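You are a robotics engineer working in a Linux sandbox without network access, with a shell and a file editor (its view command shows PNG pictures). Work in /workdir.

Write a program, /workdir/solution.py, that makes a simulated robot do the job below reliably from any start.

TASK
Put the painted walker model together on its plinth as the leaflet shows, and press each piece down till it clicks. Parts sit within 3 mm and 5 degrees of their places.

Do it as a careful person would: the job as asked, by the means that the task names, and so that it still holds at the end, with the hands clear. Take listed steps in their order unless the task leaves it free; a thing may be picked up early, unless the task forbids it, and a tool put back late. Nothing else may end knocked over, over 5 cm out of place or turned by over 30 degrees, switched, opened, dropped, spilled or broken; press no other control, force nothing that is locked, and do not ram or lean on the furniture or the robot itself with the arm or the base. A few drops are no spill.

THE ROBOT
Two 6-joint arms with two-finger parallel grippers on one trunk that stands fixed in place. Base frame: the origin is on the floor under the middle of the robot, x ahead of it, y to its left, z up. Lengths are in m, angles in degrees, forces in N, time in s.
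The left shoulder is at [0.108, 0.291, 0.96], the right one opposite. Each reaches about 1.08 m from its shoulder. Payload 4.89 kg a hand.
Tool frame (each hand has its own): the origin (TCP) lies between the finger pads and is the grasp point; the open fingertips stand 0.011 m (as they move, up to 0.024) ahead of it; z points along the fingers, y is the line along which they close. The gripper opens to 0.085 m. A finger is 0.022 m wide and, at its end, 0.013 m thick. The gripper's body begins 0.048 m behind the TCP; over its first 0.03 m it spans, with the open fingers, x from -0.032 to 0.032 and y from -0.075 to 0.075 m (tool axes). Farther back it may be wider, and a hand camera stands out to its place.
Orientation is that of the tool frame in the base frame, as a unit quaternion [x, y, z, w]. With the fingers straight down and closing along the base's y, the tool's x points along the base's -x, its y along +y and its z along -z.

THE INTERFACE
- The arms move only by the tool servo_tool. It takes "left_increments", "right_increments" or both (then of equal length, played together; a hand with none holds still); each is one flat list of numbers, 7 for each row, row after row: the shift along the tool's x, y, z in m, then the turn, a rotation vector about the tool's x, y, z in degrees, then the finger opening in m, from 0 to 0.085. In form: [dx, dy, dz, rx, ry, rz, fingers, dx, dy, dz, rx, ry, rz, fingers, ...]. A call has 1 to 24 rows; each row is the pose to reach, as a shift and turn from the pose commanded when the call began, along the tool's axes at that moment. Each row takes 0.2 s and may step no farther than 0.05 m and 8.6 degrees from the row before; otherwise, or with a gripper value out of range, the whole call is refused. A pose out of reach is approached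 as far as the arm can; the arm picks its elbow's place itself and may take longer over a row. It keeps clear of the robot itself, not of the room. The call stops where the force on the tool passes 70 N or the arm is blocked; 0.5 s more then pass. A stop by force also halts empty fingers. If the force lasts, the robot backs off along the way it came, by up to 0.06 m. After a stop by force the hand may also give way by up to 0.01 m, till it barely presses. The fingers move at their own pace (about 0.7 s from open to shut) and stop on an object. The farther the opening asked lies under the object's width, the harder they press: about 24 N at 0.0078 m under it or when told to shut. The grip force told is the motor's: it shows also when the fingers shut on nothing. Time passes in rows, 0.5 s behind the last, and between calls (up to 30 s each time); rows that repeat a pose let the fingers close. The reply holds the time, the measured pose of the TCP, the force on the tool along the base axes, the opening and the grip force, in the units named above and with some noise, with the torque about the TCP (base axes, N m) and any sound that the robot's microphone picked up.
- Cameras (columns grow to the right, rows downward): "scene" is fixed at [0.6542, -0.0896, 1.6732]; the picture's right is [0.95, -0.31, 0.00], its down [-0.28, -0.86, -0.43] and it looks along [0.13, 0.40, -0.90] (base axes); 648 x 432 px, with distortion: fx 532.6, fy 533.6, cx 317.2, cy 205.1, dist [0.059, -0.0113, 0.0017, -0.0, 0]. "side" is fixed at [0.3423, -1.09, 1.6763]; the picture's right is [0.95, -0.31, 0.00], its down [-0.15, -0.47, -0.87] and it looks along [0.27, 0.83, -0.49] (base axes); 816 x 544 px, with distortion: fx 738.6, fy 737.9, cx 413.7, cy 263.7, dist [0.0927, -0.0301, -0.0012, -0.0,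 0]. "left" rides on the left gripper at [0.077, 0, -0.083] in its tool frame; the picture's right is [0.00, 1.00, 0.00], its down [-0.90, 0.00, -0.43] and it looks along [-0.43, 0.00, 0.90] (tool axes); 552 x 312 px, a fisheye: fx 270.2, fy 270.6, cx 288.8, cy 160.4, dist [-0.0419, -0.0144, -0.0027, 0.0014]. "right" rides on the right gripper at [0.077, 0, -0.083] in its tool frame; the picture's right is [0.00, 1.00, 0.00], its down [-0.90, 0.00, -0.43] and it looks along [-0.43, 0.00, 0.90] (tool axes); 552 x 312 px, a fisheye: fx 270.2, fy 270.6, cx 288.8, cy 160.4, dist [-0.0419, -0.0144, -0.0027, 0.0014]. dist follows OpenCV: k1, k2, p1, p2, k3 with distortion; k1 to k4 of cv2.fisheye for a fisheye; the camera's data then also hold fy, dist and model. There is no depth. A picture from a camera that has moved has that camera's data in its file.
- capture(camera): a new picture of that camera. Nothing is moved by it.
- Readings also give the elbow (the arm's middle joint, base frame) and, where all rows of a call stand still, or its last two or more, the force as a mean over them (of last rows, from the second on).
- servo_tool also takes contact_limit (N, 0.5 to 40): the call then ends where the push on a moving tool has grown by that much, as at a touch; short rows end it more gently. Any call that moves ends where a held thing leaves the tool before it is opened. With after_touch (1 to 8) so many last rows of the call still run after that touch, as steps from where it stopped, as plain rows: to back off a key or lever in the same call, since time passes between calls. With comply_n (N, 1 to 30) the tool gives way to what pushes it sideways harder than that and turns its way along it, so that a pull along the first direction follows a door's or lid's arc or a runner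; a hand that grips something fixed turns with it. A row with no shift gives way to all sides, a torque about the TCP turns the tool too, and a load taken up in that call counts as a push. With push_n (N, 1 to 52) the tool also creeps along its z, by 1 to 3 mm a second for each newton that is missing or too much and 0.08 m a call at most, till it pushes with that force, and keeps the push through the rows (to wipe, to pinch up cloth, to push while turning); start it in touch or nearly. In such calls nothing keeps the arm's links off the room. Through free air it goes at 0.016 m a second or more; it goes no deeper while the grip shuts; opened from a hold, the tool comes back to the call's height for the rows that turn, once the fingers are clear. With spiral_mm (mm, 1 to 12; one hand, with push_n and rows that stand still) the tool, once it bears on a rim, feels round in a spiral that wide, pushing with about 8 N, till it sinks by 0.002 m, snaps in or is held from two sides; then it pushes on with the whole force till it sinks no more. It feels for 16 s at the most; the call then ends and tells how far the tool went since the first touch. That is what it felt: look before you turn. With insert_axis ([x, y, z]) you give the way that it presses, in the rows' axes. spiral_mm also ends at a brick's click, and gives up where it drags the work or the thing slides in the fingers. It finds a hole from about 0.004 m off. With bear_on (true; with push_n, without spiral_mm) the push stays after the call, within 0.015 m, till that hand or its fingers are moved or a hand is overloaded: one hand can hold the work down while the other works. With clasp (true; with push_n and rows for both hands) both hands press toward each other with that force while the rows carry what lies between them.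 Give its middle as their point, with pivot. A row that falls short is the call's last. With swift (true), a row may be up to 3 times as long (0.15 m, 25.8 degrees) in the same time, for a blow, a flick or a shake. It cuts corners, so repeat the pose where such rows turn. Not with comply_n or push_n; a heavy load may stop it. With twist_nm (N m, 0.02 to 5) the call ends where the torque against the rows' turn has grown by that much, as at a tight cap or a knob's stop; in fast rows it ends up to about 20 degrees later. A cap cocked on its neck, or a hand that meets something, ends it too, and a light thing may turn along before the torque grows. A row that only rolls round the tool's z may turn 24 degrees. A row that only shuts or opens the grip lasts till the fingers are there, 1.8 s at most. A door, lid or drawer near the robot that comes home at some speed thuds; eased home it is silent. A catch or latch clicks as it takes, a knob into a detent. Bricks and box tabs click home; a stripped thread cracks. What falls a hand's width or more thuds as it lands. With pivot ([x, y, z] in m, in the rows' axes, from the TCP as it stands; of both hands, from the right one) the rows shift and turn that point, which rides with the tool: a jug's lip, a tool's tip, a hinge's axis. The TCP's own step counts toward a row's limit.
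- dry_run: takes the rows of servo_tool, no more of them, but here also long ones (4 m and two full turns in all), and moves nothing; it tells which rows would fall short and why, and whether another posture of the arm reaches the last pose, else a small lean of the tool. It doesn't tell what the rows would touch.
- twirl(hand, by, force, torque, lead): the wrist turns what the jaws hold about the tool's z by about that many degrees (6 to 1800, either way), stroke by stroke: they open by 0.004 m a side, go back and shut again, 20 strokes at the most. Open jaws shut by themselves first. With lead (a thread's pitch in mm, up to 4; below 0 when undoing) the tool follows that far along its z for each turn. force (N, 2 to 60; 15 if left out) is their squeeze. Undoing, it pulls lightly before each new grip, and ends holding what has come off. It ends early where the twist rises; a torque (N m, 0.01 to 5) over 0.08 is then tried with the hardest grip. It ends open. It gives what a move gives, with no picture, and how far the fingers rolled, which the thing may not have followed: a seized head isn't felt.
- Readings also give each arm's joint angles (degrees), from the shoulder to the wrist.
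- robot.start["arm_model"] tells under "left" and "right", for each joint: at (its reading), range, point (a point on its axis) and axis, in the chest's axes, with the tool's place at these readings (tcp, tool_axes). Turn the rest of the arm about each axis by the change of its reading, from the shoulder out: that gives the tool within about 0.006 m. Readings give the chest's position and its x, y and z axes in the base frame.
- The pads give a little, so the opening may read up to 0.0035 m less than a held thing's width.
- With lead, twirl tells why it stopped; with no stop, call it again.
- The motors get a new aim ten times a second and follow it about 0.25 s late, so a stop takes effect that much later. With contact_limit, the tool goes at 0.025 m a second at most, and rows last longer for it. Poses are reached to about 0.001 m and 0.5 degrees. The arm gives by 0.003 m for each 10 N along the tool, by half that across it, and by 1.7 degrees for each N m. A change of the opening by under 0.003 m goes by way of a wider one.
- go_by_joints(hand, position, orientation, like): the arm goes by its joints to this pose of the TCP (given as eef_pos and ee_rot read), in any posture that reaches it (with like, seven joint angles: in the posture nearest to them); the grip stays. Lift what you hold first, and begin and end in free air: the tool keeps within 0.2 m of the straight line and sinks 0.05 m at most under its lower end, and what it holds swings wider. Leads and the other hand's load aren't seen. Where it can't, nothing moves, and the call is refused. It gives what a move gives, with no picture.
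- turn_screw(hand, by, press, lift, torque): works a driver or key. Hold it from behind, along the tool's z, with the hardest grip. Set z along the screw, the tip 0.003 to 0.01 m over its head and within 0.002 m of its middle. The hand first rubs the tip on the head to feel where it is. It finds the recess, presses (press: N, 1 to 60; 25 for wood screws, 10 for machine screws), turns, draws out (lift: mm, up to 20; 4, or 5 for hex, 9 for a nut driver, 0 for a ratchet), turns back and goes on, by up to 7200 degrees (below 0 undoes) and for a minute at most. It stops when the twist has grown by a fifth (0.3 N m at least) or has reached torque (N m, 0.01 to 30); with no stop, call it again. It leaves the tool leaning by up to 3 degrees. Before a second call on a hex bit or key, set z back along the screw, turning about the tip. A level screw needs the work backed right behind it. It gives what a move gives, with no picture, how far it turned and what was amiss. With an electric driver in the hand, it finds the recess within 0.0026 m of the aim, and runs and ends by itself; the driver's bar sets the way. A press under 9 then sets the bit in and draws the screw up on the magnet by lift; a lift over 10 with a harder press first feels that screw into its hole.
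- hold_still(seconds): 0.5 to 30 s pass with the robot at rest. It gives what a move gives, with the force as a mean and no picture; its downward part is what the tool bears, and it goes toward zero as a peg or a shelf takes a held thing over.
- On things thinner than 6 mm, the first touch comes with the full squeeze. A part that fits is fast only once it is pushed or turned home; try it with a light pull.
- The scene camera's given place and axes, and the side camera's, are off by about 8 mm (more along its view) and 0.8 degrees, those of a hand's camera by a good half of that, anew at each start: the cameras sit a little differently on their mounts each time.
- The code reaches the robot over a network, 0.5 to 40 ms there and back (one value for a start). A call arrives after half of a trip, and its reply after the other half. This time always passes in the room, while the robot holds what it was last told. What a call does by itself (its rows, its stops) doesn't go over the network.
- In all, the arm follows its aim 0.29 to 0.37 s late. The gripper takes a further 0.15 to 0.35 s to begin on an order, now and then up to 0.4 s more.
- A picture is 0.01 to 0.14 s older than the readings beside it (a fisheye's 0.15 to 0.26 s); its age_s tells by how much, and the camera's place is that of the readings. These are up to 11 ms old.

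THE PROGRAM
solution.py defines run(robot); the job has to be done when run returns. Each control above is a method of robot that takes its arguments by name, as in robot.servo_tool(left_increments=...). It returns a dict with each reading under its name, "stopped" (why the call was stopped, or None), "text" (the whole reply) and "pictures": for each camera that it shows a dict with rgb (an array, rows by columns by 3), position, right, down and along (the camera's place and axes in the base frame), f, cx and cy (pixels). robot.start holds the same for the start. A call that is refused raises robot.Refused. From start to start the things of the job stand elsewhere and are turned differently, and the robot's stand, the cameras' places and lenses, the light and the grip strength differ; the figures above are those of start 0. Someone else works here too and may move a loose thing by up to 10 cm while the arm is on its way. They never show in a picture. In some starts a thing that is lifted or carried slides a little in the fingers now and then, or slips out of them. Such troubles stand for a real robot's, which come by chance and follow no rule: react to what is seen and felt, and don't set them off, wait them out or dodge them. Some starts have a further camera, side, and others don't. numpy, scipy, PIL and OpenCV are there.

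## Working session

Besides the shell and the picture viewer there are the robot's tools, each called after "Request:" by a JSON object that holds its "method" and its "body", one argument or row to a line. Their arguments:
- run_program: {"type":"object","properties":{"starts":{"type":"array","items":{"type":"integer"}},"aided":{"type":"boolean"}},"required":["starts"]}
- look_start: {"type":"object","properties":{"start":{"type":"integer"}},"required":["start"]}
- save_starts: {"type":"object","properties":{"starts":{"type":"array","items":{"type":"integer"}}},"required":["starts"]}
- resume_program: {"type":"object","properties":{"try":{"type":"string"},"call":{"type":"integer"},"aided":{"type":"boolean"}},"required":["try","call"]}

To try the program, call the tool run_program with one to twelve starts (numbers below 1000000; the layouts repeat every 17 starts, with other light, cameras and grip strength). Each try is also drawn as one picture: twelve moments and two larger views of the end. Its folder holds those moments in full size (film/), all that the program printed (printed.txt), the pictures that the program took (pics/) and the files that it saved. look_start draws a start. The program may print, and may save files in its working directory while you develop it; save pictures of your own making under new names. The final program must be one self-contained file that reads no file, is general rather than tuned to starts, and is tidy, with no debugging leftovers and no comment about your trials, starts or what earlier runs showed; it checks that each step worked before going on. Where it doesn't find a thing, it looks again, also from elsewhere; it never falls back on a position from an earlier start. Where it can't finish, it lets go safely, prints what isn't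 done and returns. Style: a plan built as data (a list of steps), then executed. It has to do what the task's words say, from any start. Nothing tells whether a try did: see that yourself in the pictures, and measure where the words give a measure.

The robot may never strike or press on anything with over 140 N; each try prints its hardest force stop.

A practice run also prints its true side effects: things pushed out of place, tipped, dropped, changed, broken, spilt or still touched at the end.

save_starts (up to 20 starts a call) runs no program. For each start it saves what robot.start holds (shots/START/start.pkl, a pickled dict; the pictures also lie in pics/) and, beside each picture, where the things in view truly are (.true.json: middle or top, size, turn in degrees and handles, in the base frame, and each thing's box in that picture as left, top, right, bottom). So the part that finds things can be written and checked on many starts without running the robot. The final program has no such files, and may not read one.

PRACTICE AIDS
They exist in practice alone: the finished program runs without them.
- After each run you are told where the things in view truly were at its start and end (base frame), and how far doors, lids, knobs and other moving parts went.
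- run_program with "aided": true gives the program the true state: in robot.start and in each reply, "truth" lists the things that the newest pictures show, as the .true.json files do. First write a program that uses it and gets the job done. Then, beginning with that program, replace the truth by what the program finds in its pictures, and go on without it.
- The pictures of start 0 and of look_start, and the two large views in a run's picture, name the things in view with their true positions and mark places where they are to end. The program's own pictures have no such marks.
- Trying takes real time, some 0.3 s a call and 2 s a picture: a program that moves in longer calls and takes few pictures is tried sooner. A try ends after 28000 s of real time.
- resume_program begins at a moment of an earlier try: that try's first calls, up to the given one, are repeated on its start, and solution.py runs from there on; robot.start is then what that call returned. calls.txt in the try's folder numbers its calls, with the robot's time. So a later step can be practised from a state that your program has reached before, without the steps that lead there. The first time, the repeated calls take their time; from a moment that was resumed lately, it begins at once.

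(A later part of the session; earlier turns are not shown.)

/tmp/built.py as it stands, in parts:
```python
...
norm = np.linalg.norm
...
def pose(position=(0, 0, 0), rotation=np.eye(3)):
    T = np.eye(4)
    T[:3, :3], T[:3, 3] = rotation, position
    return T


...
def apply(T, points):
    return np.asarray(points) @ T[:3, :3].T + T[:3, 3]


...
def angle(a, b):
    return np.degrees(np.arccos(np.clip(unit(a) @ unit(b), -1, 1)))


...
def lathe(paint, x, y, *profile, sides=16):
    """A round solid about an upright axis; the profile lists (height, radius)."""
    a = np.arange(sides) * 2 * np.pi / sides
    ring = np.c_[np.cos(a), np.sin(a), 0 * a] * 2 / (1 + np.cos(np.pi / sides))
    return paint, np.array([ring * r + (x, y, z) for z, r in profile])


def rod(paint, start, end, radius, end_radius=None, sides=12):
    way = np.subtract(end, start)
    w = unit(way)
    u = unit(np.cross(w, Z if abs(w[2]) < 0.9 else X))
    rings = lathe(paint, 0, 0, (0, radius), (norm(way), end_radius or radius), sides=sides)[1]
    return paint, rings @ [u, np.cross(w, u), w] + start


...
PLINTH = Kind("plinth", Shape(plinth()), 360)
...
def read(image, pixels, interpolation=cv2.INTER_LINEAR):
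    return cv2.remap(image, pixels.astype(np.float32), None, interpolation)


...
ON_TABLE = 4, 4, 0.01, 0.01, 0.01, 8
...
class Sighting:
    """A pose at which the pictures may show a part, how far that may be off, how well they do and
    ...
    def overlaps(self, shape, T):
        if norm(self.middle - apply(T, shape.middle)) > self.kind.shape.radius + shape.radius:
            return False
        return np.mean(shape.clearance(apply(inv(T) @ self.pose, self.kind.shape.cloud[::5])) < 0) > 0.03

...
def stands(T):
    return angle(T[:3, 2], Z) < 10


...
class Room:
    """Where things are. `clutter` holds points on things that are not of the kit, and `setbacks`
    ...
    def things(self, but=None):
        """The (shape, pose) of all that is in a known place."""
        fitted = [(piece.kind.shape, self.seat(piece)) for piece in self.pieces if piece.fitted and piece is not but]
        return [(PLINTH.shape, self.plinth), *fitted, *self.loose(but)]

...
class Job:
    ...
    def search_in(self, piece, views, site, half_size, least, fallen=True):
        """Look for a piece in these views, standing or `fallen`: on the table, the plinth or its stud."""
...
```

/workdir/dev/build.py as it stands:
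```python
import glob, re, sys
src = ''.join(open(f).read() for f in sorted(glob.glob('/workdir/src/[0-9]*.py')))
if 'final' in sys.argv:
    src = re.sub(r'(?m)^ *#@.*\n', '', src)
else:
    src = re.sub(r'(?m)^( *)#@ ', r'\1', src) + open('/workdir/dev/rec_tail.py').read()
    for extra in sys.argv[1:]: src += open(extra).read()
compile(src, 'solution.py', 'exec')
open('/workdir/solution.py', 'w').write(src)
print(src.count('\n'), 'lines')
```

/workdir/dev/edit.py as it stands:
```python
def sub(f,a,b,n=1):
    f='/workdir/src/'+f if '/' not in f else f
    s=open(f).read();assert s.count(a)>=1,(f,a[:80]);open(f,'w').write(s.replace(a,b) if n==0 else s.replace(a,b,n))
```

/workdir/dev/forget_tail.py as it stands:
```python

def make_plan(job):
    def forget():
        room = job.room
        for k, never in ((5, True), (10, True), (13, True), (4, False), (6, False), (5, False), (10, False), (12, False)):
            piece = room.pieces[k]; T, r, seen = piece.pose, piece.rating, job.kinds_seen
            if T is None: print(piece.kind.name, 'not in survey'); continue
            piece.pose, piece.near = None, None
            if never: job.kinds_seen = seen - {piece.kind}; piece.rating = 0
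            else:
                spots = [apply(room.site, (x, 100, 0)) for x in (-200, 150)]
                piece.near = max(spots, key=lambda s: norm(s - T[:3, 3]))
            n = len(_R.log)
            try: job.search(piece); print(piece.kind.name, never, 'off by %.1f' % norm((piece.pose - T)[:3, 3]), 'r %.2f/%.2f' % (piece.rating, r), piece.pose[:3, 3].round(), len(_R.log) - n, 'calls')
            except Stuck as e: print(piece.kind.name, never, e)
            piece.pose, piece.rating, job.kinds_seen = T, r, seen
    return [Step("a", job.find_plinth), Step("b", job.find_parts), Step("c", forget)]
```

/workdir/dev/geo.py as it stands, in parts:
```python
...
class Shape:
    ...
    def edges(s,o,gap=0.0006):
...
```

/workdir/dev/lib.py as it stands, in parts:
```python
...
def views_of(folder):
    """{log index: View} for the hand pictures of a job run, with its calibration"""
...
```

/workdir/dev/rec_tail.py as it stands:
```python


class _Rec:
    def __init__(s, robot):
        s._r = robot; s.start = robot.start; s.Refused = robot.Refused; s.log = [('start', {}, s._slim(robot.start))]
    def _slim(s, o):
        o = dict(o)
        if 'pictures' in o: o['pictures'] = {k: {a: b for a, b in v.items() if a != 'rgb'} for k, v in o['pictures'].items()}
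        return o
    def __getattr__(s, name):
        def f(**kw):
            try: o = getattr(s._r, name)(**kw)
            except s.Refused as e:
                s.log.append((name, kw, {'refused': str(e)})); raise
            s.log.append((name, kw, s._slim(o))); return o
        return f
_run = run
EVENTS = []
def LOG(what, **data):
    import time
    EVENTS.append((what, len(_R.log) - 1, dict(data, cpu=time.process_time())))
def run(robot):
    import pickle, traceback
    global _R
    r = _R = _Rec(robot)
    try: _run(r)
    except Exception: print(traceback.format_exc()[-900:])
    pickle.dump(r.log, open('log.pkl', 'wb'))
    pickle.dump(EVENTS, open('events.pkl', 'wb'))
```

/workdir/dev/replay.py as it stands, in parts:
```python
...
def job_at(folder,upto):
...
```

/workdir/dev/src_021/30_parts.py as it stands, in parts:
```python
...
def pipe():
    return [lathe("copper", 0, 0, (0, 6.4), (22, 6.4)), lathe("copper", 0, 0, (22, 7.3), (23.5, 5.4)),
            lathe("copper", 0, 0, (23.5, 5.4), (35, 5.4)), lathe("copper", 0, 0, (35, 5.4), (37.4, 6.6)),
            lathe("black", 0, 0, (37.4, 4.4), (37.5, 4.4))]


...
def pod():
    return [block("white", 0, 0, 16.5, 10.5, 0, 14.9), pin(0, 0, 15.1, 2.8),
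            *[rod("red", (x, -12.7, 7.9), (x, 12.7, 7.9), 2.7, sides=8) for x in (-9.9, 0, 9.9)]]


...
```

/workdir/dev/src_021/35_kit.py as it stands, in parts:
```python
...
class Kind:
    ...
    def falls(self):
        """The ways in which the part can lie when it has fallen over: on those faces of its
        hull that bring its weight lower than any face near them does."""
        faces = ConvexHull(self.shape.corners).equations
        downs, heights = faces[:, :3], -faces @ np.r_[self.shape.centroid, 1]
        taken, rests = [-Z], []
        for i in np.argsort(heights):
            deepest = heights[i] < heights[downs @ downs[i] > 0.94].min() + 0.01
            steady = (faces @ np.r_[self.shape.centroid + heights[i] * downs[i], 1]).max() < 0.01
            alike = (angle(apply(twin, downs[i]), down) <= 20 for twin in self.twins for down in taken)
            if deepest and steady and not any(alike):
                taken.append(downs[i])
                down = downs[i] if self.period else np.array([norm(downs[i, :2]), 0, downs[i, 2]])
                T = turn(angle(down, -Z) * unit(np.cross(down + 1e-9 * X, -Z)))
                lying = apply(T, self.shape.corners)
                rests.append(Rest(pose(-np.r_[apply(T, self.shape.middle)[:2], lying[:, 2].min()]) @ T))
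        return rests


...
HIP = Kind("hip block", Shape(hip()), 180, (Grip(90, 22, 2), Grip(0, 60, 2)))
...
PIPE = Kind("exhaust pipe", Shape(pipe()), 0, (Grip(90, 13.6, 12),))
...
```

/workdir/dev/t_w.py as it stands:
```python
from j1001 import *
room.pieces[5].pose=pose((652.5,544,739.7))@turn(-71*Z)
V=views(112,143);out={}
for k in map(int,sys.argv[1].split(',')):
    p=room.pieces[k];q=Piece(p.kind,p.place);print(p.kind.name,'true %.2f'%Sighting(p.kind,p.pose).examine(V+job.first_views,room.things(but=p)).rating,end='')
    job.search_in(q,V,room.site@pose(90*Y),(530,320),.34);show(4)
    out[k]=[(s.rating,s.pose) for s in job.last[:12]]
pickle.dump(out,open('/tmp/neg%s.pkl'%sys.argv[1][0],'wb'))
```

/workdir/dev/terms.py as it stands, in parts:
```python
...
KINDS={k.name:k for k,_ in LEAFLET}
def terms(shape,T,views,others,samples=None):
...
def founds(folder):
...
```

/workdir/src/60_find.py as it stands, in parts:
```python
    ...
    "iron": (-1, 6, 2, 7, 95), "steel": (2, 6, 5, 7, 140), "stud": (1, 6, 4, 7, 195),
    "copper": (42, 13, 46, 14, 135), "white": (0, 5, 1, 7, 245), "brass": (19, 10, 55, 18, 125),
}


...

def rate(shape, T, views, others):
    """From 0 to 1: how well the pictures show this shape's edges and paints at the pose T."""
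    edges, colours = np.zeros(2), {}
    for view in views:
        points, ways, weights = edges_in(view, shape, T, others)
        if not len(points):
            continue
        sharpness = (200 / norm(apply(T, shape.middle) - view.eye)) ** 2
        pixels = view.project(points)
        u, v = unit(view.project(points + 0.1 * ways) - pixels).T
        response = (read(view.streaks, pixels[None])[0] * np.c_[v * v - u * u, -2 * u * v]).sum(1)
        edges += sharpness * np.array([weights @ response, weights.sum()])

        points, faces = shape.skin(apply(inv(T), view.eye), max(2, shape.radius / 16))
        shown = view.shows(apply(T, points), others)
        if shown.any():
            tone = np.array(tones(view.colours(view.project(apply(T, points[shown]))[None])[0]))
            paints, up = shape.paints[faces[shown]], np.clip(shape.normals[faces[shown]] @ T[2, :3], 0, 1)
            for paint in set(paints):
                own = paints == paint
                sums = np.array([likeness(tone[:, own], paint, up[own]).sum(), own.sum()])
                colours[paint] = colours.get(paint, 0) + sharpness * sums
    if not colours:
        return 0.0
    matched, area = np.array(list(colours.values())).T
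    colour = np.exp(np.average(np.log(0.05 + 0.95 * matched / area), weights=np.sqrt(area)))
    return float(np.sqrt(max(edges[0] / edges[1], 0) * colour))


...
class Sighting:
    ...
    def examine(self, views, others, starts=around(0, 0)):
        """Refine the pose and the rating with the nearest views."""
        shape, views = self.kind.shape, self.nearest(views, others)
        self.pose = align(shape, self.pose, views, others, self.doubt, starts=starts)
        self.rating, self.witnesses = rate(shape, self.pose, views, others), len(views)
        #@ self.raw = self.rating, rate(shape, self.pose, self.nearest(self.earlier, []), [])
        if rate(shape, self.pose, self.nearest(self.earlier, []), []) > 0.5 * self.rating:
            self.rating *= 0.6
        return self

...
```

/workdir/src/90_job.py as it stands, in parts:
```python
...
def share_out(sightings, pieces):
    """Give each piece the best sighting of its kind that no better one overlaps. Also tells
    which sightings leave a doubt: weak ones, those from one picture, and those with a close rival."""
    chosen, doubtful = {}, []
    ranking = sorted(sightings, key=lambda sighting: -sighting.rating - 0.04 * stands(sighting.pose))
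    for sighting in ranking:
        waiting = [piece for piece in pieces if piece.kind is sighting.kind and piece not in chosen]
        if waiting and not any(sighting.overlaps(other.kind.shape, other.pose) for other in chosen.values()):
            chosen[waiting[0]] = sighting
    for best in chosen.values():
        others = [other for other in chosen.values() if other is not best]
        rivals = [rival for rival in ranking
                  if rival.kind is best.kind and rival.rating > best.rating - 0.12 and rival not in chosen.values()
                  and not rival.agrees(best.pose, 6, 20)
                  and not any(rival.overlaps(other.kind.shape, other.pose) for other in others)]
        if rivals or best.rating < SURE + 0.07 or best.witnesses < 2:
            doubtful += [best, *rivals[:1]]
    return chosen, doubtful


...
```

```bash
cd /workdir/dev; export OMP_NUM_THREADS=1 OPENBLAS_NUM_THREADS=1; cat > t_terms2.py <<'E'
from terms import *
from state import state
import collections
R=collections.defaultdict(list)
for f in sorted(glob.glob('/workdir/runs/'+sys.argv[1]+'*')):
    log,E,get=views_of(f);room=Room()
    for w,i,d in E:
        if w in('calibrated','model','refound'): room.plinth=d['plinth']
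        if w=='plinth': R['plinth'].append(terms(PLINTH.shape,d['pose'],[get(i)],[])[0])
        if w=='pregrasp': R['pre '+d['name']].append(terms(KINDS[d['name']].shape,d['pose'],[get(i)],[])[0])
        if w=='fitted':
            p=next(p for p in room.pieces if p.kind.name==d['name'] and not p.fitted);p.fitted=True
            R['seat '+d['name']].append(terms(p.kind.shape,d['seen'],[get(i)],room.things(but=p))[0])
            R['model'].append(terms(room.model,room.plinth,[get(i)],[])[0])
for k in sorted(R): print(k,np.percentile(R[k],[0,50]),end='; ')
print()
E
(timeout 550 python3 t_terms2.py 020 >/tmp/s1.txt &  timeout 550 python3 t_terms2.py 022 > /tmp/s2.txt; wait); cat /tmp/s1.txt /tmp/s2.txt; python3 - <<'E'
from terms import *
for k in KINDS.values():
    print(k.name,['%.0f/%.0f'%(angle(r.pose[:3,2],Z),apply(r.pose,k.shape.centroid)[2]) for r in k.falls])
E
```

```text
model [0.65 0.72]; plinth [0.32 0.43]; pre claw arm [0.64 0.67]; pre cockpit [0.66 0.79]; pre drill arm [0.6  0.67]; pre engine [0.86 0.89]; pre exhaust pipe [0.84 0.9 ]; pre hip block [0.59 0.68]; pre radar dish [0.6  0.69]; pre red dome [0.95 0.96]; pre red leg [0.5  0.58]; pre signal pod [0.55 0.72]; pre torso [0.68 0.75]; pre yellow dome [0.93 0.96]; pre yellow leg [0.59 0.62]; seat claw arm [0.59 0.64]; seat cockpit [0.77 0.79]; seat drill arm [0.59 0.64]; seat engine [0.92 0.93]; seat exhaust pipe [0.65 0.78]; seat hip block [0.57 0.66]; seat radar dish [0.73 0.77]; seat red dome [0.69 0.77]; seat red leg [0.55 0.59]; seat signal pod [0.66 0.71]; seat torso [0.68 0.71]; seat yellow dome [0.81 0.84]; seat yellow leg [0.54 0.6 ]; 
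model [0.66 0.73]; plinth [0.42 0.56]; pre claw arm [0.62 0.68]; pre cockpit [0.69 0.8 ]; pre drill arm [0.61 0.68]; pre engine [0.85 0.91]; pre exhaust pipe [0.84 0.91]; pre hip block [0.6  0.72]; pre radar dish [0.66 0.79]; pre red dome [0.94 0.97]; pre red leg [0.54 0.59]; pre signal pod [0.55 0.74]; pre torso [0.71 0.74]; pre yellow dome [0.93 0.96]; pre yellow leg [0.61 0.62]; seat claw arm [0.57 0.62]; seat cockpit [0.75 0.77]; seat drill arm [0.54 0.64]; seat engine [0.91 0.93]; seat exhaust pipe [0.7  0.77]; seat hip block [0.64 0.69]; seat radar dish [0.7 0.8]; seat red dome [0.72 0.85]; seat red leg [0.51 0.59]; seat signal pod [0.62 0.71]; seat torso [0.68 0.71]; seat yellow dome [0.73 0.85]; seat yellow leg [0.54 0.61]; 
red leg ['94/11', '94/11', '99/14', '106/17', '180/43']
yellow leg ['94/11', '94/11', '99/14', '106/17', '180/43']
hip block ['90/12', '132/14', '180/17', '154/18', '90/31']
torso ['125/24', '151/25', '151/25', '126/25', '180/27', '154/27', '154/27', '90/40', '90/41']
engine ['90/10', '180/20', '90/20', '132/23']
cockpit ['89/12', '90/12', '90/12', '90/12', '142/16', '135/16', '135/16']
exhaust pipe ['88/7', '180/21']
drill arm ['94/12', '66/15', '91/18', '137/23']
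claw arm ['94/13', '66/15', '91/18', '137/23']
red dome ['180/10', '160/10', '117/12', '95/13']
yellow dome ['180/10', '160/10', '117/12', '95/13']
signal pod ['67/12', '139/12', '90/12', '118/12', '152/14', '180/15', '90/16']
radar dish ['69/10', '158/12', '180/13']
```

```bash
cd /workdir/dev; export OMP_NUM_THREADS=1 OPENBLAS_NUM_THREADS=1; python3 - <<'E'
from edit import sub
sub('35_kit.py','''        hull that bring its weight lower than any face near them does."""''','''        hull that bring its weight lower than any face near them does, but not on a slender end."""''')
sub('35_kit.py','if deepest and steady and not any(alike):','if deepest and steady and heights[i] < 2.8 * heights.min() and not any(alike):')
sub('30_parts.py','lathe("black", 0, 0, (37.4, 4.4), (37.5, 4.4))','lathe("soot", 0, 0, (37.4, 4.4), (37.5, 4.4))')
sub('30_parts.py','*[rod("red", (x, -12.7','*[rod("pink", (x, -12.7')
sub('60_find.py','''"brass": (19, 10, 55, 18, 125),
''','''"brass": (19, 10, 55, 18, 125),
    "soot": (35, 25, 35, 25, 48), "pink": (42, 22, 27, 14, 125),
''')
sub('60_find.py','''def rate(shape, T, views, others):
    """From 0 to 1: how well the pictures show this shape's edges and paints at the pose T."""''','''def rate(shape, T, views, others, chance=0.01):
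    """From 0 to 1: how well the pictures show this shape's edges and paints at the pose T. It falls
    steeply where no greater share of the edges is met than `chance` may give."""''')
sub('60_find.py','''    return float(np.sqrt(max(edges[0] / edges[1], 0) * colour))''','''    met = max(edges[0] / edges[1], 0)
    return float(np.sqrt(met * colour) * min(met / chance, 1) ** 2)''')
sub('60_find.py','''        self.rating, self.witnesses = rate(shape, self.pose, views, others), len(views)
''','''        self.rating = rate(shape, self.pose, views, others, 0.01 if self.kind is PLINTH else 0.46)
        self.witnesses = len(views)
''')
E
python3 - <<'E'
from terms import *
for k in KINDS.values():
    print(k.name,['%.0f/%.0f'%(angle(r.pose[:3,2],Z),apply(r.pose,k.shape.centroid)[2]) for r in k.falls],end='; ')
E
(timeout 570 python3 t_w.py 0,1,2,3,4,5 > /tmp/s1.txt &  timeout 570 python3 t_w.py 6,8,9,10,11,12,13 > /tmp/s2.txt; wait); cat /tmp/s1.txt /tmp/s2.txt
```

```text
red leg ['94/11', '94/11', '99/14', '106/17']; yellow leg ['94/11', '94/11', '99/14', '106/17']; hip block ['90/12', '132/14', '180/17', '154/18']; torso ['125/24', '151/25', '151/25', '126/25', '180/27', '154/27', '154/27', '90/40', '90/41']; engine ['90/10', '180/20', '90/20', '132/23']; cockpit ['89/12', '90/12', '90/12', '90/12', '142/16', '135/16', '135/16']; exhaust pipe ['88/7']; drill arm ['94/12', '66/15', '91/18', '137/23']; claw arm ['94/13', '66/15', '91/18', '137/23']; red dome ['180/10', '160/10', '117/12', '95/13']; yellow dome ['180/10', '160/10', '117/12', '95/13']; signal pod ['67/12', '139/12', '90/12', '118/12', '152/14', '180/15', '90/16']; radar dish ['69/10', '158/12', '180/13']; red leg true 0.55   0.11 [636. 186. 748.] tilt 94   0.05 [645. 433. 748.] tilt 100   0.03 [748. 227.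 769.] tilt 99   0.03 [930. 397. 750.] tilt 106
yellow leg true 0.55   0.05 [645. 433. 747.] tilt 105   0.03 [930. 397. 750.] tilt 106   0.03 [687. 100. 773.] tilt 108   0.02 [ 806. -105.  772.] tilt 0
hip block true 0.68   0.21 [634. 205. 757.] tilt 169   0.13 [635. 230. 756.] tilt 157   0.13 [633. 178. 753.] tilt 157   0.12 [630. 316. 754.] tilt 103
torso true 0.61   0.06 [597. 393. 761.] tilt 123   0.02 [631. 359. 778.] tilt 90   0.02 [636. 348. 761.] tilt 125   0.01 [929. 105. 782.] tilt 85
engine true 0.79   0.43 [483. 150. 762.] tilt 129   0.38 [483. 171. 762.] tilt 129   0.08 [653. 428. 757.] tilt 177   0.02 [630. 392. 755.] tilt 175
cockpit true 0.40   0.58 [601. 617. 753.] tilt 121   0.33 [ 667. -293.  752.] tilt 137   0.19 [ 896. -210.  756.] tilt 0   0.14 [ 972. -296.  753.] tilt 136
exhaust pipe true 0.65   0.43 [557. 356. 747.] tilt 91   0.39 [558. 331. 747.] tilt 91   0.17 [601. 312. 758.] tilt 0   0.14 [592. 171. 744.] tilt 92
drill arm true 0.44   0.09 [653. 407. 753.] tilt 89   0.06 [631. 348. 772.] tilt 107   0.02 [955. 119. 753.] tilt 96   0.01 [656. 334. 756.] tilt 93
claw arm true 0.61   0.03 [664. 400. 761.] tilt 71   0.03 [633. 354. 747.] tilt 135   0.01 [758. 205. 777.] tilt 93   0.01 [911. 388. 752.] tilt 64
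red dome true 0.65   0.46 [ 888. -119.  748.] tilt 139   0.27 [ 864. -108.  752.] tilt 99   0.00 [716. 207. 882.] tilt 5
yellow dome true 0.75   0.02 [690. 123. 887.] tilt 0
signal pod true 0.68   0.23 [1037. -307.  755.] tilt 137   0.15 [1058. -289.  751.] tilt 162   0.07 [676.  82. 747.] tilt 147   0.07 [1048.  -93.  750.] tilt 142
radar dish true 0.51   0.31 [891. -46. 752.] tilt 27   0.11 [655. 423. 750.] tilt 66   0.07 [1044. -311.  752.] tilt 0   0.06 [685. 400. 750.] tilt 72
```

```bash
cd /workdir/dev; export OMP_NUM_THREADS=1 OPENBLAS_NUM_THREADS=1; sed -i 's/heights\[i\] < 2.8 \*/heights[i] < 2.9 */' ../src/35_kit.py; cat > t_re.py <<'E'
from replay import *
from terms import founds,KINDS
print([len(k.falls) for k in (HIP,PIPE)])
for f in sum((sorted(glob.glob('/workdir/runs/'+a+'*')) for a in sys.argv[1:]),[]):
    for i,first,d,V in founds(f):
        if first: continue
        job,cur,views=job_at(f[14:],i-.5);k=KINDS[d['name']]
        c=[p for p in job.room.pieces if p.kind is k and not p.fitted]
        p=cur if cur is not None and cur.kind is k else c[0]
        p.pose=None;p.fitted=False;site=pose((*d['pose'][:2,3]+(30,-20),job.room.level))
        job.search_in(p,V,site,(150,150),0);s=Sighting(k,d['pose'])
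        print(f[14:],i,d['name'],'was %.2f tilt %.0f'%(d['rating'],angle(d['pose'][:3,2],Z)),'now %.2f tilt %.0f off %.0f'%(p.rating,angle(job.last[0].pose[:3,2],Z),norm(job.last[0].middle-s.middle)),'next',['%.2f'%o.rating for o in job.last if norm(o.middle-job.last[0].middle)>25][:1],flush=True)
E
(timeout 570 python3 t_re.py 017 020 022 > /tmp/s1.txt 2>&1 &  timeout 570 python3 t_re.py 019 > /tmp/s2.txt 2>&1; wait); cat /tmp/s1.txt /tmp/s2.txt
```

```text
[4, 1]
017_start69 157 cockpit was 0.59 tilt 0 now 0.63 tilt 14 off 2 next ['0.03']
017_start70 71 red leg was 0.60 tilt 96 now 0.60 tilt 96 off 0 next ['0.04']
017_start70 84 radar dish was 0.60 tilt 0 now 0.62 tilt 3 off 1 next ['0.06']
017_start70 123 red leg was 0.62 tilt 97 now 0.62 tilt 95 off 0 next ['0.07']
017_start70 136 red leg was 0.61 tilt 96 now 0.61 tilt 96 off 0 next ['0.05']
017_start70 163 red leg was 0.50 tilt 0 now 0.50 tilt 0 off 0 next ['0.06']
017_start75 257 exhaust pipe was 0.48 tilt 0 now 0.48 tilt 0 off 0 next ['0.30']
017_start75 296 drill arm was 0.66 tilt 93 now 0.67 tilt 92 off 1 next ['0.06']
017_start75 320 drill arm was 0.66 tilt 87 now 0.66 tilt 87 off 0 next ['0.04']
017_start75 344 drill arm was 0.68 tilt 94 now 0.68 tilt 94 off 0 next ['0.05']
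017_start75 370 drill arm was 0.61 tilt 66 now 0.61 tilt 66 off 0 next ['0.09']
017_start75 487 yellow dome was 0.66 tilt 179 now 0.66 tilt 179 off 0 next ['0.01']
017_start75 521 yellow dome was 0.79 tilt 179 now 0.79 tilt 176 off 1 next ['0.00']
017_start75 548 yellow dome was 0.75 tilt 0 now 0.72 tilt 15 off 1 next ['0.01']
020_start77 122 torso was 0.60 tilt 0 now 0.60 tilt 0 off 0 next ['0.00']
020_start80 167 hip block was 0.64 tilt 0 now 0.64 tilt 0 off 0 next ['0.08']
020_start80 175 signal pod was 0.57 tilt 0 now 0.67 tilt 0 off 0 next ['0.08']
022_start1001 122 torso was 0.67 tilt 0 now 0.67 tilt 0 off 0 next ['0.00']
022_start1012 152 engine was 0.76 tilt 0 now 0.76 tilt 179 off 8 next ['0.10']
022_start1012 180 engine was 0.77 tilt 0 now 0.77 tilt 0 off 0 next ['0.09']
022_start1014 162 engine was 0.66 tilt 0 now 0.66 tilt 0 off 0 next ['0.05']
022_start1016 343 yellow dome was 0.60 tilt 0 now 0.60 tilt 0 off 0 next ['0.02']
[4, 1]
019_start0 95 red dome was 0.52 tilt 116 now 0.76 tilt 91 off 3 next ['0.05']
019_start0 125 red dome was 0.47 tilt 129 now 0.21 tilt 118 off 18 next ['0.00']
019_start0 156 red dome was 0.37 tilt 0 now 0.19 tilt 164 off 14 next ['0.00']
019_start0 191 yellow dome was 0.79 tilt 179 now 0.79 tilt 178 off 0 next ['0.00']
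019_start0 227 yellow dome was 0.75 tilt 179 now 0.75 tilt 179 off 0 next ['0.00']
019_start0 259 yellow dome was 0.66 tilt 180 now 0.66 tilt 179 off 0 next ['0.00']
019_start0 286 red dome was 0.45 tilt 169 now 0.23 tilt 175 off 11 next ['0.00']
019_start0 310 red dome was 0.48 tilt 109 now 0.27 tilt 93 off 16 next ['0.00']
019_start0 337 red dome was 0.35 tilt 122 now 0.18 tilt 168 off 18 next ['0.00']
019_start0 365 red dome was 0.36 tilt 158 now 0.13 tilt 21 off 17 next ['0.00']
019_start0 398 red dome was 0.56 tilt 107 now 0.28 tilt 140 off 7 next ['0.00']
019_start0 413 red dome was 0.56 tilt 114 now 0.26 tilt 164 off 8 next ['0.00']
019_start0 437 red dome was 0.40 tilt 131 now 0.23 tilt 164 off 19 next ['0.00']
019_start0 471 red dome was 0.55 tilt 106 now 0.48 tilt 159 off 5 next ['0.00']
019_start0 495 red dome was 0.60 tilt 153 now 0.48 tilt 92 off 10 next ['0.07']
019_start0 527 yellow dome was 0.73 tilt 179 now 0.73 tilt 179 off 0 next ['0.00']
019_start0 563 yellow dome was 0.76 tilt 179 now 0.76 tilt 178 off 0 next ['0.00']
019_start4 68 red dome was 0.84 tilt 177 now 0.84 tilt 177 off 0 next ['0.05']
019_start4 101 red dome was 0.82 tilt 178 now 0.82 tilt 177 off 0 next ['0.04']
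019_start4 135 red dome was 0.79 tilt 178 now 0.80 tilt 177 off 0 next ['0.04']
019_start4 168 red dome was 0.79 tilt 0 now 0.78 tilt 0 off 0 next ['0.06']
019_start4 203 yellow dome was 0.69 tilt 89 now 0.69 tilt 90 off 0 next ['0.00']
019_start4 236 yellow dome was 0.72 tilt 0 now 0.71 tilt 65 off 5 next ['0.00']
019_start4 262 red dome was 0.76 tilt 177 now 0.74 tilt 178 off 1 next ['0.13']
019_start4 297 red dome was 0.83 tilt 179 now 0.82 tilt 178 off 0 next ['0.16']
019_start4 330 red dome was 0.83 tilt 178 now 0.83 tilt 177 off 0 next ['0.09']
019_start4 355 red dome was 0.79 tilt 0 now 0.79 tilt 15 off 2 next ['0.06']
019_start4 387 yellow dome was 0.75 tilt 179 now 0.75 tilt 177 off 0 next ['0.00']
019_start4 419 yellow dome was 0.81 tilt 179 now 0.81 tilt 179 off 0 next ['0.00']
019_start4 451 yellow dome was 0.80 tilt 180 now 0.80 tilt 177 off 0 next ['0.00']
019_start4 484 yellow dome was 0.71 tilt 0 now 0.71 tilt 0 off 0 next ['0.00']
```

```bash
cd /workdir/dev; export OMP_NUM_THREADS=1 OPENBLAS_NUM_THREADS=1; cat > t_re2.py <<'E'
from replay import *
from terms import founds,KINDS
import built
_t=Sighting.tilted
def tilted(self,r):
    s=_t(self,r);s.free=True;return s
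Sighting.tilted=tilted
def report(job,tag,d):
    near=[s for s in job.last if norm(s.middle-Sighting(s.kind,d['pose']).middle)<25]
    best=lambda L:'%.2f/%3.0f'%(L[0].rating,angle(L[0].pose[:3,2],Z)) if L else '   -    '
    print(tag,'%-12s'%d['name'],'tilt %3.0f'%angle(d['pose'][:3,2],Z),'| stand',best([s for s in near if stands(s.pose) and s.doubt==ON_TABLE]),'| fallen',best([s for s in near if not stands(s.pose) and not hasattr(s,'free')]),'| free',best([s for s in near if not stands(s.pose) and hasattr(s,'free')]),flush=True)
for f in sum((sorted(glob.glob('/workdir/runs/'+a+'*')) for a in sys.argv[1:]),[]):
    for i,first,d,V in founds(f):
        if first or d['name']=='red dome' and '019_start0' in f and i>100: continue
        job,cur,views=job_at(f[14:],i-.5) if '023' not in f else (None,)*3;k=KINDS[d['name']]
        c=[p for p in job.room.pieces if p.kind is k and not p.fitted]
        p=cur if cur is not None and cur.kind is k else c[0]
        p.pose=None;p.fitted=False;site=pose((*d['pose'][:2,3]+(10,-10),job.room.level))
        job.search_in(p,V,site,(60,60),0);report(job,f[14:]+' %d'%i,d)
E
cat > t_re3.py <<'E'
exec(open('t_re2.py').read().split('for f in sum')[0])
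for f in sum((sorted(glob.glob('/workdir/runs/'+a+'*')) for a in sys.argv[1:]),[]):
    L=[x for x in founds(f) if x[1]]
    job,cur,views=job_at(f[14:],L[0][0]);job.kinds_seen=set()
    for i,first,d,V in L:
        p=next(p for p in job.room.pieces if p.pose is d['pose'] or p.pose is not None and np.allclose(p.pose,d['pose']))
        p.pose=None;job.search_in(p,V,pose((*d['pose'][:2,3]+(10,-10),job.room.level)),(50,50),0);p.pose=d['pose'];report(job,f[14:],d)
E
(timeout 570 python3 t_re2.py 017 020 022 019 > /tmp/s1.txt 2>&1 &  timeout 570 python3 t_re3.py 022_start1011 022_start1013 020_start80 > /tmp/s2.txt 2>&1; wait); cut -c10- /tmp/s1.txt; sort -k2 /tmp/s2.txt | cut -c10-
```

```text
69 157 cockpit      tilt   0 | stand 0.59/  0 | fallen 0.46/ 88 | free 0.63/ 14
70 71 red leg      tilt  96 | stand 0.01/  0 | fallen 0.60/ 96 | free 0.60/ 95
70 84 radar dish   tilt   0 | stand 0.60/  0 | fallen 0.38/157 | free 0.54/ 12
70 123 red leg      tilt  97 | stand 0.02/  0 | fallen 0.61/ 96 | free 0.62/ 95
70 136 red leg      tilt  96 | stand 0.00/  0 | fallen 0.61/ 96 | free 0.60/ 95
70 163 red leg      tilt   0 | stand 0.50/  0 | fallen 0.01/ 87 | free 0.02/ 19
75 257 exhaust pipe tilt   0 | stand 0.48/  0 | fallen 0.06/ 85 | free 0.15/ 20
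75 296 drill arm    tilt  93 | stand 0.00/  0 | fallen 0.66/ 93 | free 0.67/ 92
75 320 drill arm    tilt  87 | stand 0.02/  0 | fallen 0.66/ 87 | free 0.58/ 86
75 344 drill arm    tilt  94 | stand 0.01/  0 | fallen 0.68/ 94 | free 0.66/ 96
75 370 drill arm    tilt  66 | stand 0.06/  0 | fallen 0.61/ 66 | free 0.60/ 68
75 487 yellow dome  tilt 179 | stand 0.50/  0 | fallen 0.66/179 | free 0.66/178
75 521 yellow dome  tilt 179 | stand 0.60/  0 | fallen 0.79/178 | free 0.79/176
75 548 yellow dome  tilt   0 | stand 0.72/  0 | fallen 0.60/168 | free 0.74/ 15
77 122 torso        tilt   0 | stand 0.60/  0 | fallen 0.31/177 | free 0.26/ 16
80 167 hip block    tilt   0 | stand 0.64/  0 | fallen 0.35/171 | free 0.56/ 17
80 175 signal pod   tilt   0 | stand 0.67/  0 | fallen 0.57/149 | free 0.67/177
1001 122 torso        tilt   0 | stand 0.67/  0 | fallen 0.38/177 | free 0.53/ 14
1012 152 engine       tilt   0 | stand 0.76/  0 | fallen 0.77/179 | free 0.59/158
1012 180 engine       tilt   0 | stand 0.77/  0 | fallen 0.76/178 | free 0.69/171
1014 162 engine       tilt   0 | stand 0.66/  0 | fallen 0.65/180 | free 0.57/167
1016 343 yellow dome  tilt   0 | stand 0.60/  0 | fallen 0.54/125 | free 0.60/ 14
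0 95 red dome     tilt 116 | stand 0.43/  0 | fallen 0.76/ 91 | free 0.76/ 91
0 191 yellow dome  tilt 179 | stand 0.61/  0 | fallen 0.79/179 | free 0.79/178
0 227 yellow dome  tilt 179 | stand 0.49/  0 | fallen 0.75/179 | free 0.75/179
0 259 yellow dome  tilt 180 | stand 0.47/  0 | fallen 0.66/179 | free 0.66/179
0 527 yellow dome  tilt 179 | stand 0.57/  0 | fallen 0.73/179 | free 0.72/178
0 563 yellow dome  tilt 179 | stand 0.55/  0 | fallen 0.76/179 | free 0.76/178
4 68 red dome     tilt 177 | stand 0.60/  0 | fallen 0.84/178 | free 0.84/177
4 101 red dome     tilt 178 | stand 0.41/  0 | fallen 0.82/177 | free 0.82/178
4 135 red dome     tilt 178 | stand 0.37/  0 | fallen 0.80/177 | free 0.80/178
4 168 red dome     tilt   0 | stand 0.78/  0 | fallen 0.67/153 | free 0.78/ 15
4 203 yellow dome  tilt  89 | stand 0.43/  0 | fallen 0.69/ 90 | free 0.69/ 90
4 236 yellow dome  tilt   0 | stand 0.71/  0 | fallen 0.63/ 91 | free 0.72/ 65
4 262 red dome     tilt 177 | stand 0.59/  0 | fallen 0.74/178 | free 0.74/178
4 297 red dome     tilt 179 | stand 0.59/  0 | fallen 0.82/179 | free 0.82/178
4 330 red dome     tilt 178 | stand 0.58/  0 | fallen 0.83/178 | free 0.83/177
4 355 red dome     tilt   0 | stand 0.79/  0 | fallen 0.66/155 | free 0.79/ 15
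4 387 yellow dome  tilt 179 | stand 0.55/  0 | fallen 0.75/180 | free 0.75/177
4 419 yellow dome  tilt 179 | stand 0.61/  0 | fallen 0.81/178 | free 0.81/179
4 451 yellow dome  tilt 180 | stand 0.58/  0 | fallen 0.80/177 | free 0.80/177
4 484 yellow dome  tilt   0 | stand 0.71/  0 | fallen 0.58/122 | free 0.70/ 19
1011 claw arm     tilt   0 | stand 0.54/  0 | fallen 0.04/ 95 | free 0.14/ 13
1013 claw arm     tilt   0 | stand 0.59/  0 | fallen 0.03/ 88 | free 0.22/ 16
80 claw arm     tilt   0 | stand 0.64/  0 | fallen 0.01/ 92 | free 0.08/ 18
1011 cockpit      tilt   0 | stand 0.65/  0 | fallen 0.47/141 | free 0.59/ 14
80 cockpit      tilt   0 | stand 0.66/  0 | fallen 0.45/142 | free 0.63/ 10
1013 cockpit      tilt   0 | stand 0.66/  0 | fallen 0.46/ 89 | free 0.64/ 11
1011 drill arm    tilt   0 | stand 0.52/  0 | fallen 0.04/ 68 | free 0.11/ 20
80 drill arm    tilt   0 | stand 0.56/  0 | fallen 0.06/ 95 | free 0.14/ 16
1013 drill arm    tilt   0 | stand 0.62/  0 | fallen 0.02/ 64 | free 0.18/ 14
80 engine       tilt   0 | stand 0.73/  0 | fallen 0.73/180 | free 0.66/ 12
1011 engine       tilt   0 | stand 0.74/  0 | fallen 0.74/180 | free 0.74/179
1013 engine       tilt   0 | stand 0.77/  0 | fallen 0.78/178 | free 0.78/178
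1011 exhaust pipe tilt   0 | stand 0.61/  0 | fallen 0.18/ 89 | free 0.24/104
80 exhaust pipe tilt   0 | stand 0.63/  0 | fallen 0.03/ 89 | free 0.12/ 29
1011 exhaust pipe tilt   0 | stand 0.64/  0 | fallen 0.08/ 94 | free 0.13/ 34
80 exhaust pipe tilt   0 | stand 0.64/  0 | fallen 0.30/ 92 | free 0.32/ 92
1013 exhaust pipe tilt   0 | stand 0.66/  0 | fallen 0.09/ 84 | free 0.44/ 14
1013 exhaust pipe tilt   0 | stand 0.68/  0 | fallen 0.15/ 85 | free 0.26/ 16
80 hip block    tilt   0 | stand 0.60/  0 | fallen 0.33/179 | free 0.52/ 12
1013 hip block    tilt   0 | stand 0.64/  0 | fallen 0.26/131 | free 0.19/146
1011 hip block    tilt   0 | stand 0.67/  0 | fallen 0.64/176 | free 0.58/174
80 radar dish   tilt   0 | stand 0.53/  0 | fallen 0.18/159 | free 0.20/147
1011 radar dish   tilt   0 | stand 0.58/  0 | fallen 0.39/160 | free 0.37/160
1013 radar dish   tilt   0 | stand 0.66/  0 | fallen 0.16/174 | free 0.24/ 16
1011 red dome     tilt   0 | stand 0.75/  0 | fallen 0.69/153 | free 0.75/ 12
80 red dome     tilt   0 | stand 0.75/  0 | fallen 0.71/122 | free 0.76/ 12
1013 red dome     tilt   0 | stand 0.77/  0 | fallen 0.74/154 | free 0.77/ 12
80 red leg      tilt   0 | stand 0.45/  0 | fallen 0.00/105 | free 0.03/ 22
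1011 red leg      tilt   0 | stand 0.54/  0 | fallen 0.04/104 | free 0.06/ 21
1013 red leg      tilt   0 | stand 0.54/  0 | fallen 0.09/ 87 | free 0.20/ 14
1013 signal pod   tilt   0 | stand 0.56/  0 | fallen 0.41/174 | free 0.45/174
80 signal pod   tilt   0 | stand 0.58/  0 | fallen 0.31/151 | free 0.28/151
1011 signal pod   tilt   0 | stand 0.64/  0 | fallen 0.65/177 | free 0.66/178
1011 torso        tilt   0 | stand 0.67/  0 | fallen 0.07/177 | free 0.48/ 16
80 torso        tilt   0 | stand 0.69/  0 | fallen 0.24/179 | free 0.23/ 18
1013 torso        tilt   0 | stand 0.70/  0 | fallen 0.20/178 | free 0.29/ 17
80 yellow dome  tilt   0 | stand 0.63/  0 | fallen 0.58/176 | free 0.63/ 13
1011 yellow dome  tilt   0 | stand 0.63/  0 | fallen 0.60/164 | free 0.63/ 12
1013 yellow dome  tilt   0 | stand 0.70/  0 | fallen 0.67/118 | free 0.71/ 16
80 yellow leg   tilt   0 | stand 0.53/  0 | fallen 0.01/ 92 | free 0.12/ 18
1011 yellow leg   tilt   0 | stand 0.54/  0 | fallen 0.01/ 97 | free 0.04/ 21
1013 yellow leg   tilt   0 | stand 0.55/  0 | fallen 0.02/101 | free 0.03/ 17
```

```bash
cd /workdir/dev; python3 - <<'E'
from edit import sub
sub('90_job.py','''    """Give each piece the best sighting of its kind that no better one overlaps. Also tells
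    which sightings leave a doubt: weak ones, those from one picture, and those with a close rival."""''','''    """Give each piece the best sighting of its kind that no better one overlaps; an upright one is
    preferred. Also tells which leave a doubt: weak ones, those from one picture, and close rivals."""''')
sub('90_job.py','key=lambda sighting: -sighting.rating - 0.04 * stands(sighting.pose))','key=lambda sighting: -sighting.rating - 0.27 / (3 + angle(sighting.pose[:3, 2], Z)))')
E
python3 build.py forget_tail.py; df -h /workdir | tail -1; du -sh ../runs
```

```text
1895 lines
/dev/vda        252G  3.2G   78G   4% /
1.7G	../runs
```

Request:
{"method": "run_program", "body": {
  "starts": [15,13,11],
  "aided": true
}}

```text
start 15: the program ran to its end; ended at 1113 s after 358 calls; force stops 0; side effects: none; picture: runs/024_start15/film.png
truly, at the start (base frame, m): walker plinth middle [0.695, 0.226, 0.763], turned -106.0 degrees; red leg middle [0.908, 0.199, 0.772], turned -97.0 degrees; yellow leg middle [0.82, 0.301, 0.772], turned -81.0 degrees; hip block middle [0.832, 0.38, 0.752], turned -171.0 degrees; green torso middle [0.964, 0.092, 0.762], turned -87.0 degrees; cream cockpit middle [0.651, 0.543, 0.756], turned -71.0 degrees; black engine middle [0.822, 0.026, 0.756], turned 14.0 degrees; copper exhaust pipe middle [0.867, 0.106, 0.759], turned 98.0 degrees; copper exhaust pipe middle [0.835, 0.238, 0.759], turned -42.0 degrees; drill arm middle [0.643, 0.39, 0.769], turned -128.0 degrees; red shoulder dome middle [0.643, 0.466, 0.748], turned 37.0 degrees; claw arm middle [0.923, 0.369, 0.769], turned 88.0 degrees; yellow shoulder dome middle [0.927, 0.284, 0.748], turned -61.0 degrees; white signal pod middle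 [0.664, 0.061, 0.751], turned -30.0 degrees; radar dish middle [0.72, 0.44, 0.75], turned 46.0 degrees; round battlement middle [0.678, -0.04, 0.749], turned -90.0 degrees
truly, at the end (base frame, m): walker plinth middle [0.695, 0.226, 0.763], turned -106.0 degrees; red leg middle [0.908, 0.199, 0.772], turned -97.0 degrees; yellow leg middle [0.82, 0.301, 0.772], turned -81.0 degrees; hip block middle [0.832, 0.38, 0.752], turned -171.0 degrees; green torso middle [0.964, 0.092, 0.762], turned -87.0 degrees; cream cockpit middle [0.651, 0.543, 0.756], turned -71.0 degrees; black engine middle [0.822, 0.026, 0.756], turned 14.0 degrees; copper exhaust pipe middle [0.867, 0.106, 0.759], turned 98.0 degrees; copper exhaust pipe middle [0.835, 0.238, 0.759], turned -42.0 degrees; drill arm middle [0.643, 0.39, 0.769], turned -128.0 degrees; red shoulder dome middle [0.643, 0.466, 0.748], turned 37.0 degrees; claw arm middle [0.923, 0.369, 0.769], turned 88.0 degrees; yellow shoulder dome middle [0.927, 0.284, 0.748], turned -61.0 degrees; white signal pod middle [0.664, 0.061, 0.751], turned -30.0 degrees; radar dish middle [0.72, 0.44, 0.75], turned 46.0 degrees; extractor grille middle [0.3, 0.725, 0.827], turned 0.0 degrees
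cockpit True off by 0.2 r 0.53/0.52 [651. 543. 741.] 28 calls
red dome True off by 0.3 r 0.61/0.68 [643. 466. 741.] 24 calls
radar dish True off by 0.2 r 0.50/0.54 [720. 440. 741.] 20 calls
engine False off by 0.2 r 0.73/0.75 [822.  27. 741.] 51 calls
exhaust pipe False off by 0.2 r 0.67/0.69 [867. 106. 741.] 39 calls
cockpit False off by 0.2 r 0.51/0.52 [651. 543. 741.] 54 calls
red dome False off by 0.5 r 0.70/0.68 [643. 466. 741.] 46 calls
signal pod False off by 0.0 r 0.70/0.67 [664.  62. 741.] 56 calls

start 13: the program ran to its end; ended at 1120 s after 356 calls; force stops 0; side effects: none; picture: runs/024_start13/film.png
truly, at the start (base frame, m): walker plinth middle [0.769, -0.309, 0.763], turned -135.0 degrees; red leg middle [0.999, -0.157, 0.772], turned -131.0 degrees; yellow leg middle [0.783, -0.554, 0.772], turned 63.0 degrees; hip block middle [0.943, -0.122, 0.752], turned 62.0 degrees; green torso middle [0.904, -0.36, 0.762], turned 112.0 degrees; cream cockpit middle [1.077, -0.261, 0.756], turned 39.0 degrees; black engine middle [0.619, -0.354, 0.756], turned 37.0 degrees; copper exhaust pipe middle [0.796, -0.493, 0.759], turned -125.0 degrees; copper exhaust pipe middle [0.723, -0.536, 0.759], turned 154.0 degrees; drill arm middle [0.976, -0.273, 0.769], turned 76.0 degrees; red shoulder dome middle [0.866, -0.249, 0.748], turned 108.0 degrees; claw arm middle [0.889, -0.509, 0.769], turned 81.0 degrees; yellow shoulder dome middle [0.837, -0.428, 0.748], turned -47.0 degrees; white signal pod middle [0.669, -0.42, 0.751], turned 138.0 degrees; radar dish middle [0.848, -0.181, 0.75], turned 28.0 degrees; round battlement middle [0.557, -0.472, 0.749], turned -135.0 degrees
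truly, at the end (base frame, m): walker plinth middle [0.769, -0.309, 0.763], turned -135.0 degrees; red leg middle [0.999, -0.157, 0.772], turned -131.0 degrees; yellow leg middle [0.783, -0.554, 0.772], turned 63.0 degrees; hip block middle [0.943, -0.122, 0.752], turned 62.0 degrees; green torso middle [0.904, -0.36, 0.762], turned 112.0 degrees; cream cockpit middle [1.077, -0.261, 0.756], turned 39.0 degrees; black engine middle [0.619, -0.354, 0.756], turned 37.0 degrees; copper exhaust pipe middle [0.796, -0.493, 0.759], turned -125.0 degrees; copper exhaust pipe middle [0.723, -0.536, 0.759], turned 154.0 degrees; drill arm middle [0.976, -0.273, 0.769], turned 76.0 degrees; red shoulder dome middle [0.866, -0.249, 0.748], turned 108.0 degrees; claw arm middle [0.889, -0.509, 0.769], turned 81.0 degrees; yellow shoulder dome middle [0.837, -0.428, 0.748], turned -47.0 degrees; white signal pod middle [0.669, -0.42, 0.751], turned 138.0 degrees; radar dish middle [0.848, -0.181, 0.75], turned 28.0 degrees; portcullis middle [0.545, -0.565, 0.767], turned -135.0 degrees
cockpit True off by 0.4 r 0.59/0.56 [1077. -261.  741.] 26 calls
red dome True off by 0.3 r 0.78/0.76 [ 866. -249.  741.] 20 calls
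radar dish True off by 0.5 r 0.69/0.64 [ 848. -181.  741.] 22 calls
engine False off by 0.5 r 0.73/0.75 [ 619. -354.  741.] 46 calls
exhaust pipe False off by 0.2 r 0.61/0.63 [ 796. -492.  741.] 47 calls
cockpit False off by 0.5 r 0.59/0.56 [1077. -261.  741.] 46 calls
red dome False off by 0.5 r 0.77/0.76 [ 866. -249.  741.] 62 calls
signal pod False off by 0.6 r 0.72/0.70 [ 669. -420.  741.] 51 calls

start 11: the program ran to its end; ended at 1140 s after 371 calls; force stops 0; side effects: none; picture: runs/024_start11/film.png
truly, at the start (base frame, m): walker plinth middle [0.713, 0.2, 0.763], turned -91.0 degrees; red leg middle [0.663, 0.426, 0.772], turned -119.0 degrees; yellow leg middle [0.74, 0.076, 0.772], turned -127.0 degrees; hip block middle [0.863, 0.309, 0.752], turned 70.0 degrees; green torso middle [0.861, 0.208, 0.762], turned -84.0 degrees; cream cockpit middle [0.808, 0.335, 0.756], turned 165.0 degrees; black engine middle [0.806, 0.409, 0.756], turned 156.0 degrees; copper exhaust pipe middle [0.866, 0.078, 0.759], turned -87.0 degrees; copper exhaust pipe middle [0.931, 0.09, 0.759], turned -162.0 degrees; drill arm middle [0.722, 0.557, 0.769], turned 179.0 degrees; red shoulder dome middle [0.917, 0.362, 0.748], turned 106.0 degrees; claw arm middle [0.816, 0.084, 0.769], turned -175.0 degrees; yellow shoulder dome middle [0.751, 0.345, 0.748], turned -53.0 degrees; white signal pod middle [0.685, 0.056, 0.751], turned 89.0 degrees; radar dish middle [0.698, 0.348, 0.75], turned -166.0 degrees; round battlement middle [0.678, -0.04, 0.749], turned -90.0 degrees
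truly, at the end (base frame, m): walker plinth middle [0.713, 0.2, 0.763], turned -91.0 degrees; red leg middle [0.663, 0.426, 0.772], turned -119.0 degrees; yellow leg middle [0.74, 0.076, 0.772], turned -127.0 degrees; hip block middle [0.863, 0.309, 0.752], turned 70.0 degrees; green torso middle [0.861, 0.208, 0.762], turned -84.0 degrees; cream cockpit middle [0.808, 0.335, 0.756], turned 165.0 degrees; black engine middle [0.806, 0.409, 0.756], turned 156.0 degrees; copper exhaust pipe middle [0.866, 0.078, 0.759], turned -87.0 degrees; copper exhaust pipe middle [0.931, 0.09, 0.759], turned -162.0 degrees; drill arm middle [0.722, 0.557, 0.769], turned 179.0 degrees; red shoulder dome middle [0.917, 0.362, 0.748], turned 106.0 degrees; claw arm middle [0.816, 0.084, 0.769], turned -175.0 degrees; yellow shoulder dome middle [0.751, 0.345, 0.748], turned -53.0 degrees; white signal pod middle [0.685, 0.056, 0.751], turned 89.0 degrees; radar dish middle [0.698, 0.348, 0.75], turned -166.0 degrees; red thumb nut middle [0.372, 0.725, 0.824], turned 0.0 degrees
cockpit True off by 0.2 r 0.73/0.69 [808. 335. 741.] 27 calls
red dome True off by 0.2 r 0.78/0.77 [917. 362. 741.] 20 calls
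radar dish True off by 0.8 r 0.53/0.55 [698. 348. 741.] 20 calls
engine False off by 0.5 r 0.67/0.75 [805. 409. 741.] 54 calls
exhaust pipe False off by 0.2 r 0.66/0.67 [866.  78. 741.] 38 calls
cockpit False off by 0.3 r 0.72/0.69 [808. 335. 741.] 65 calls
red dome False off by 0.2 r 0.78/0.77 [917. 362. 741.] 50 calls
signal pod False off by 0.5 r 0.70/0.65 [685.  56. 741.] 53 calls
```

```bash
cd /workdir/dev; python3 build.py; cp -r ../src src_025; rm -rf ../runs/023_*/pics ../runs/024_*/pics
```

```text
1878 lines
```

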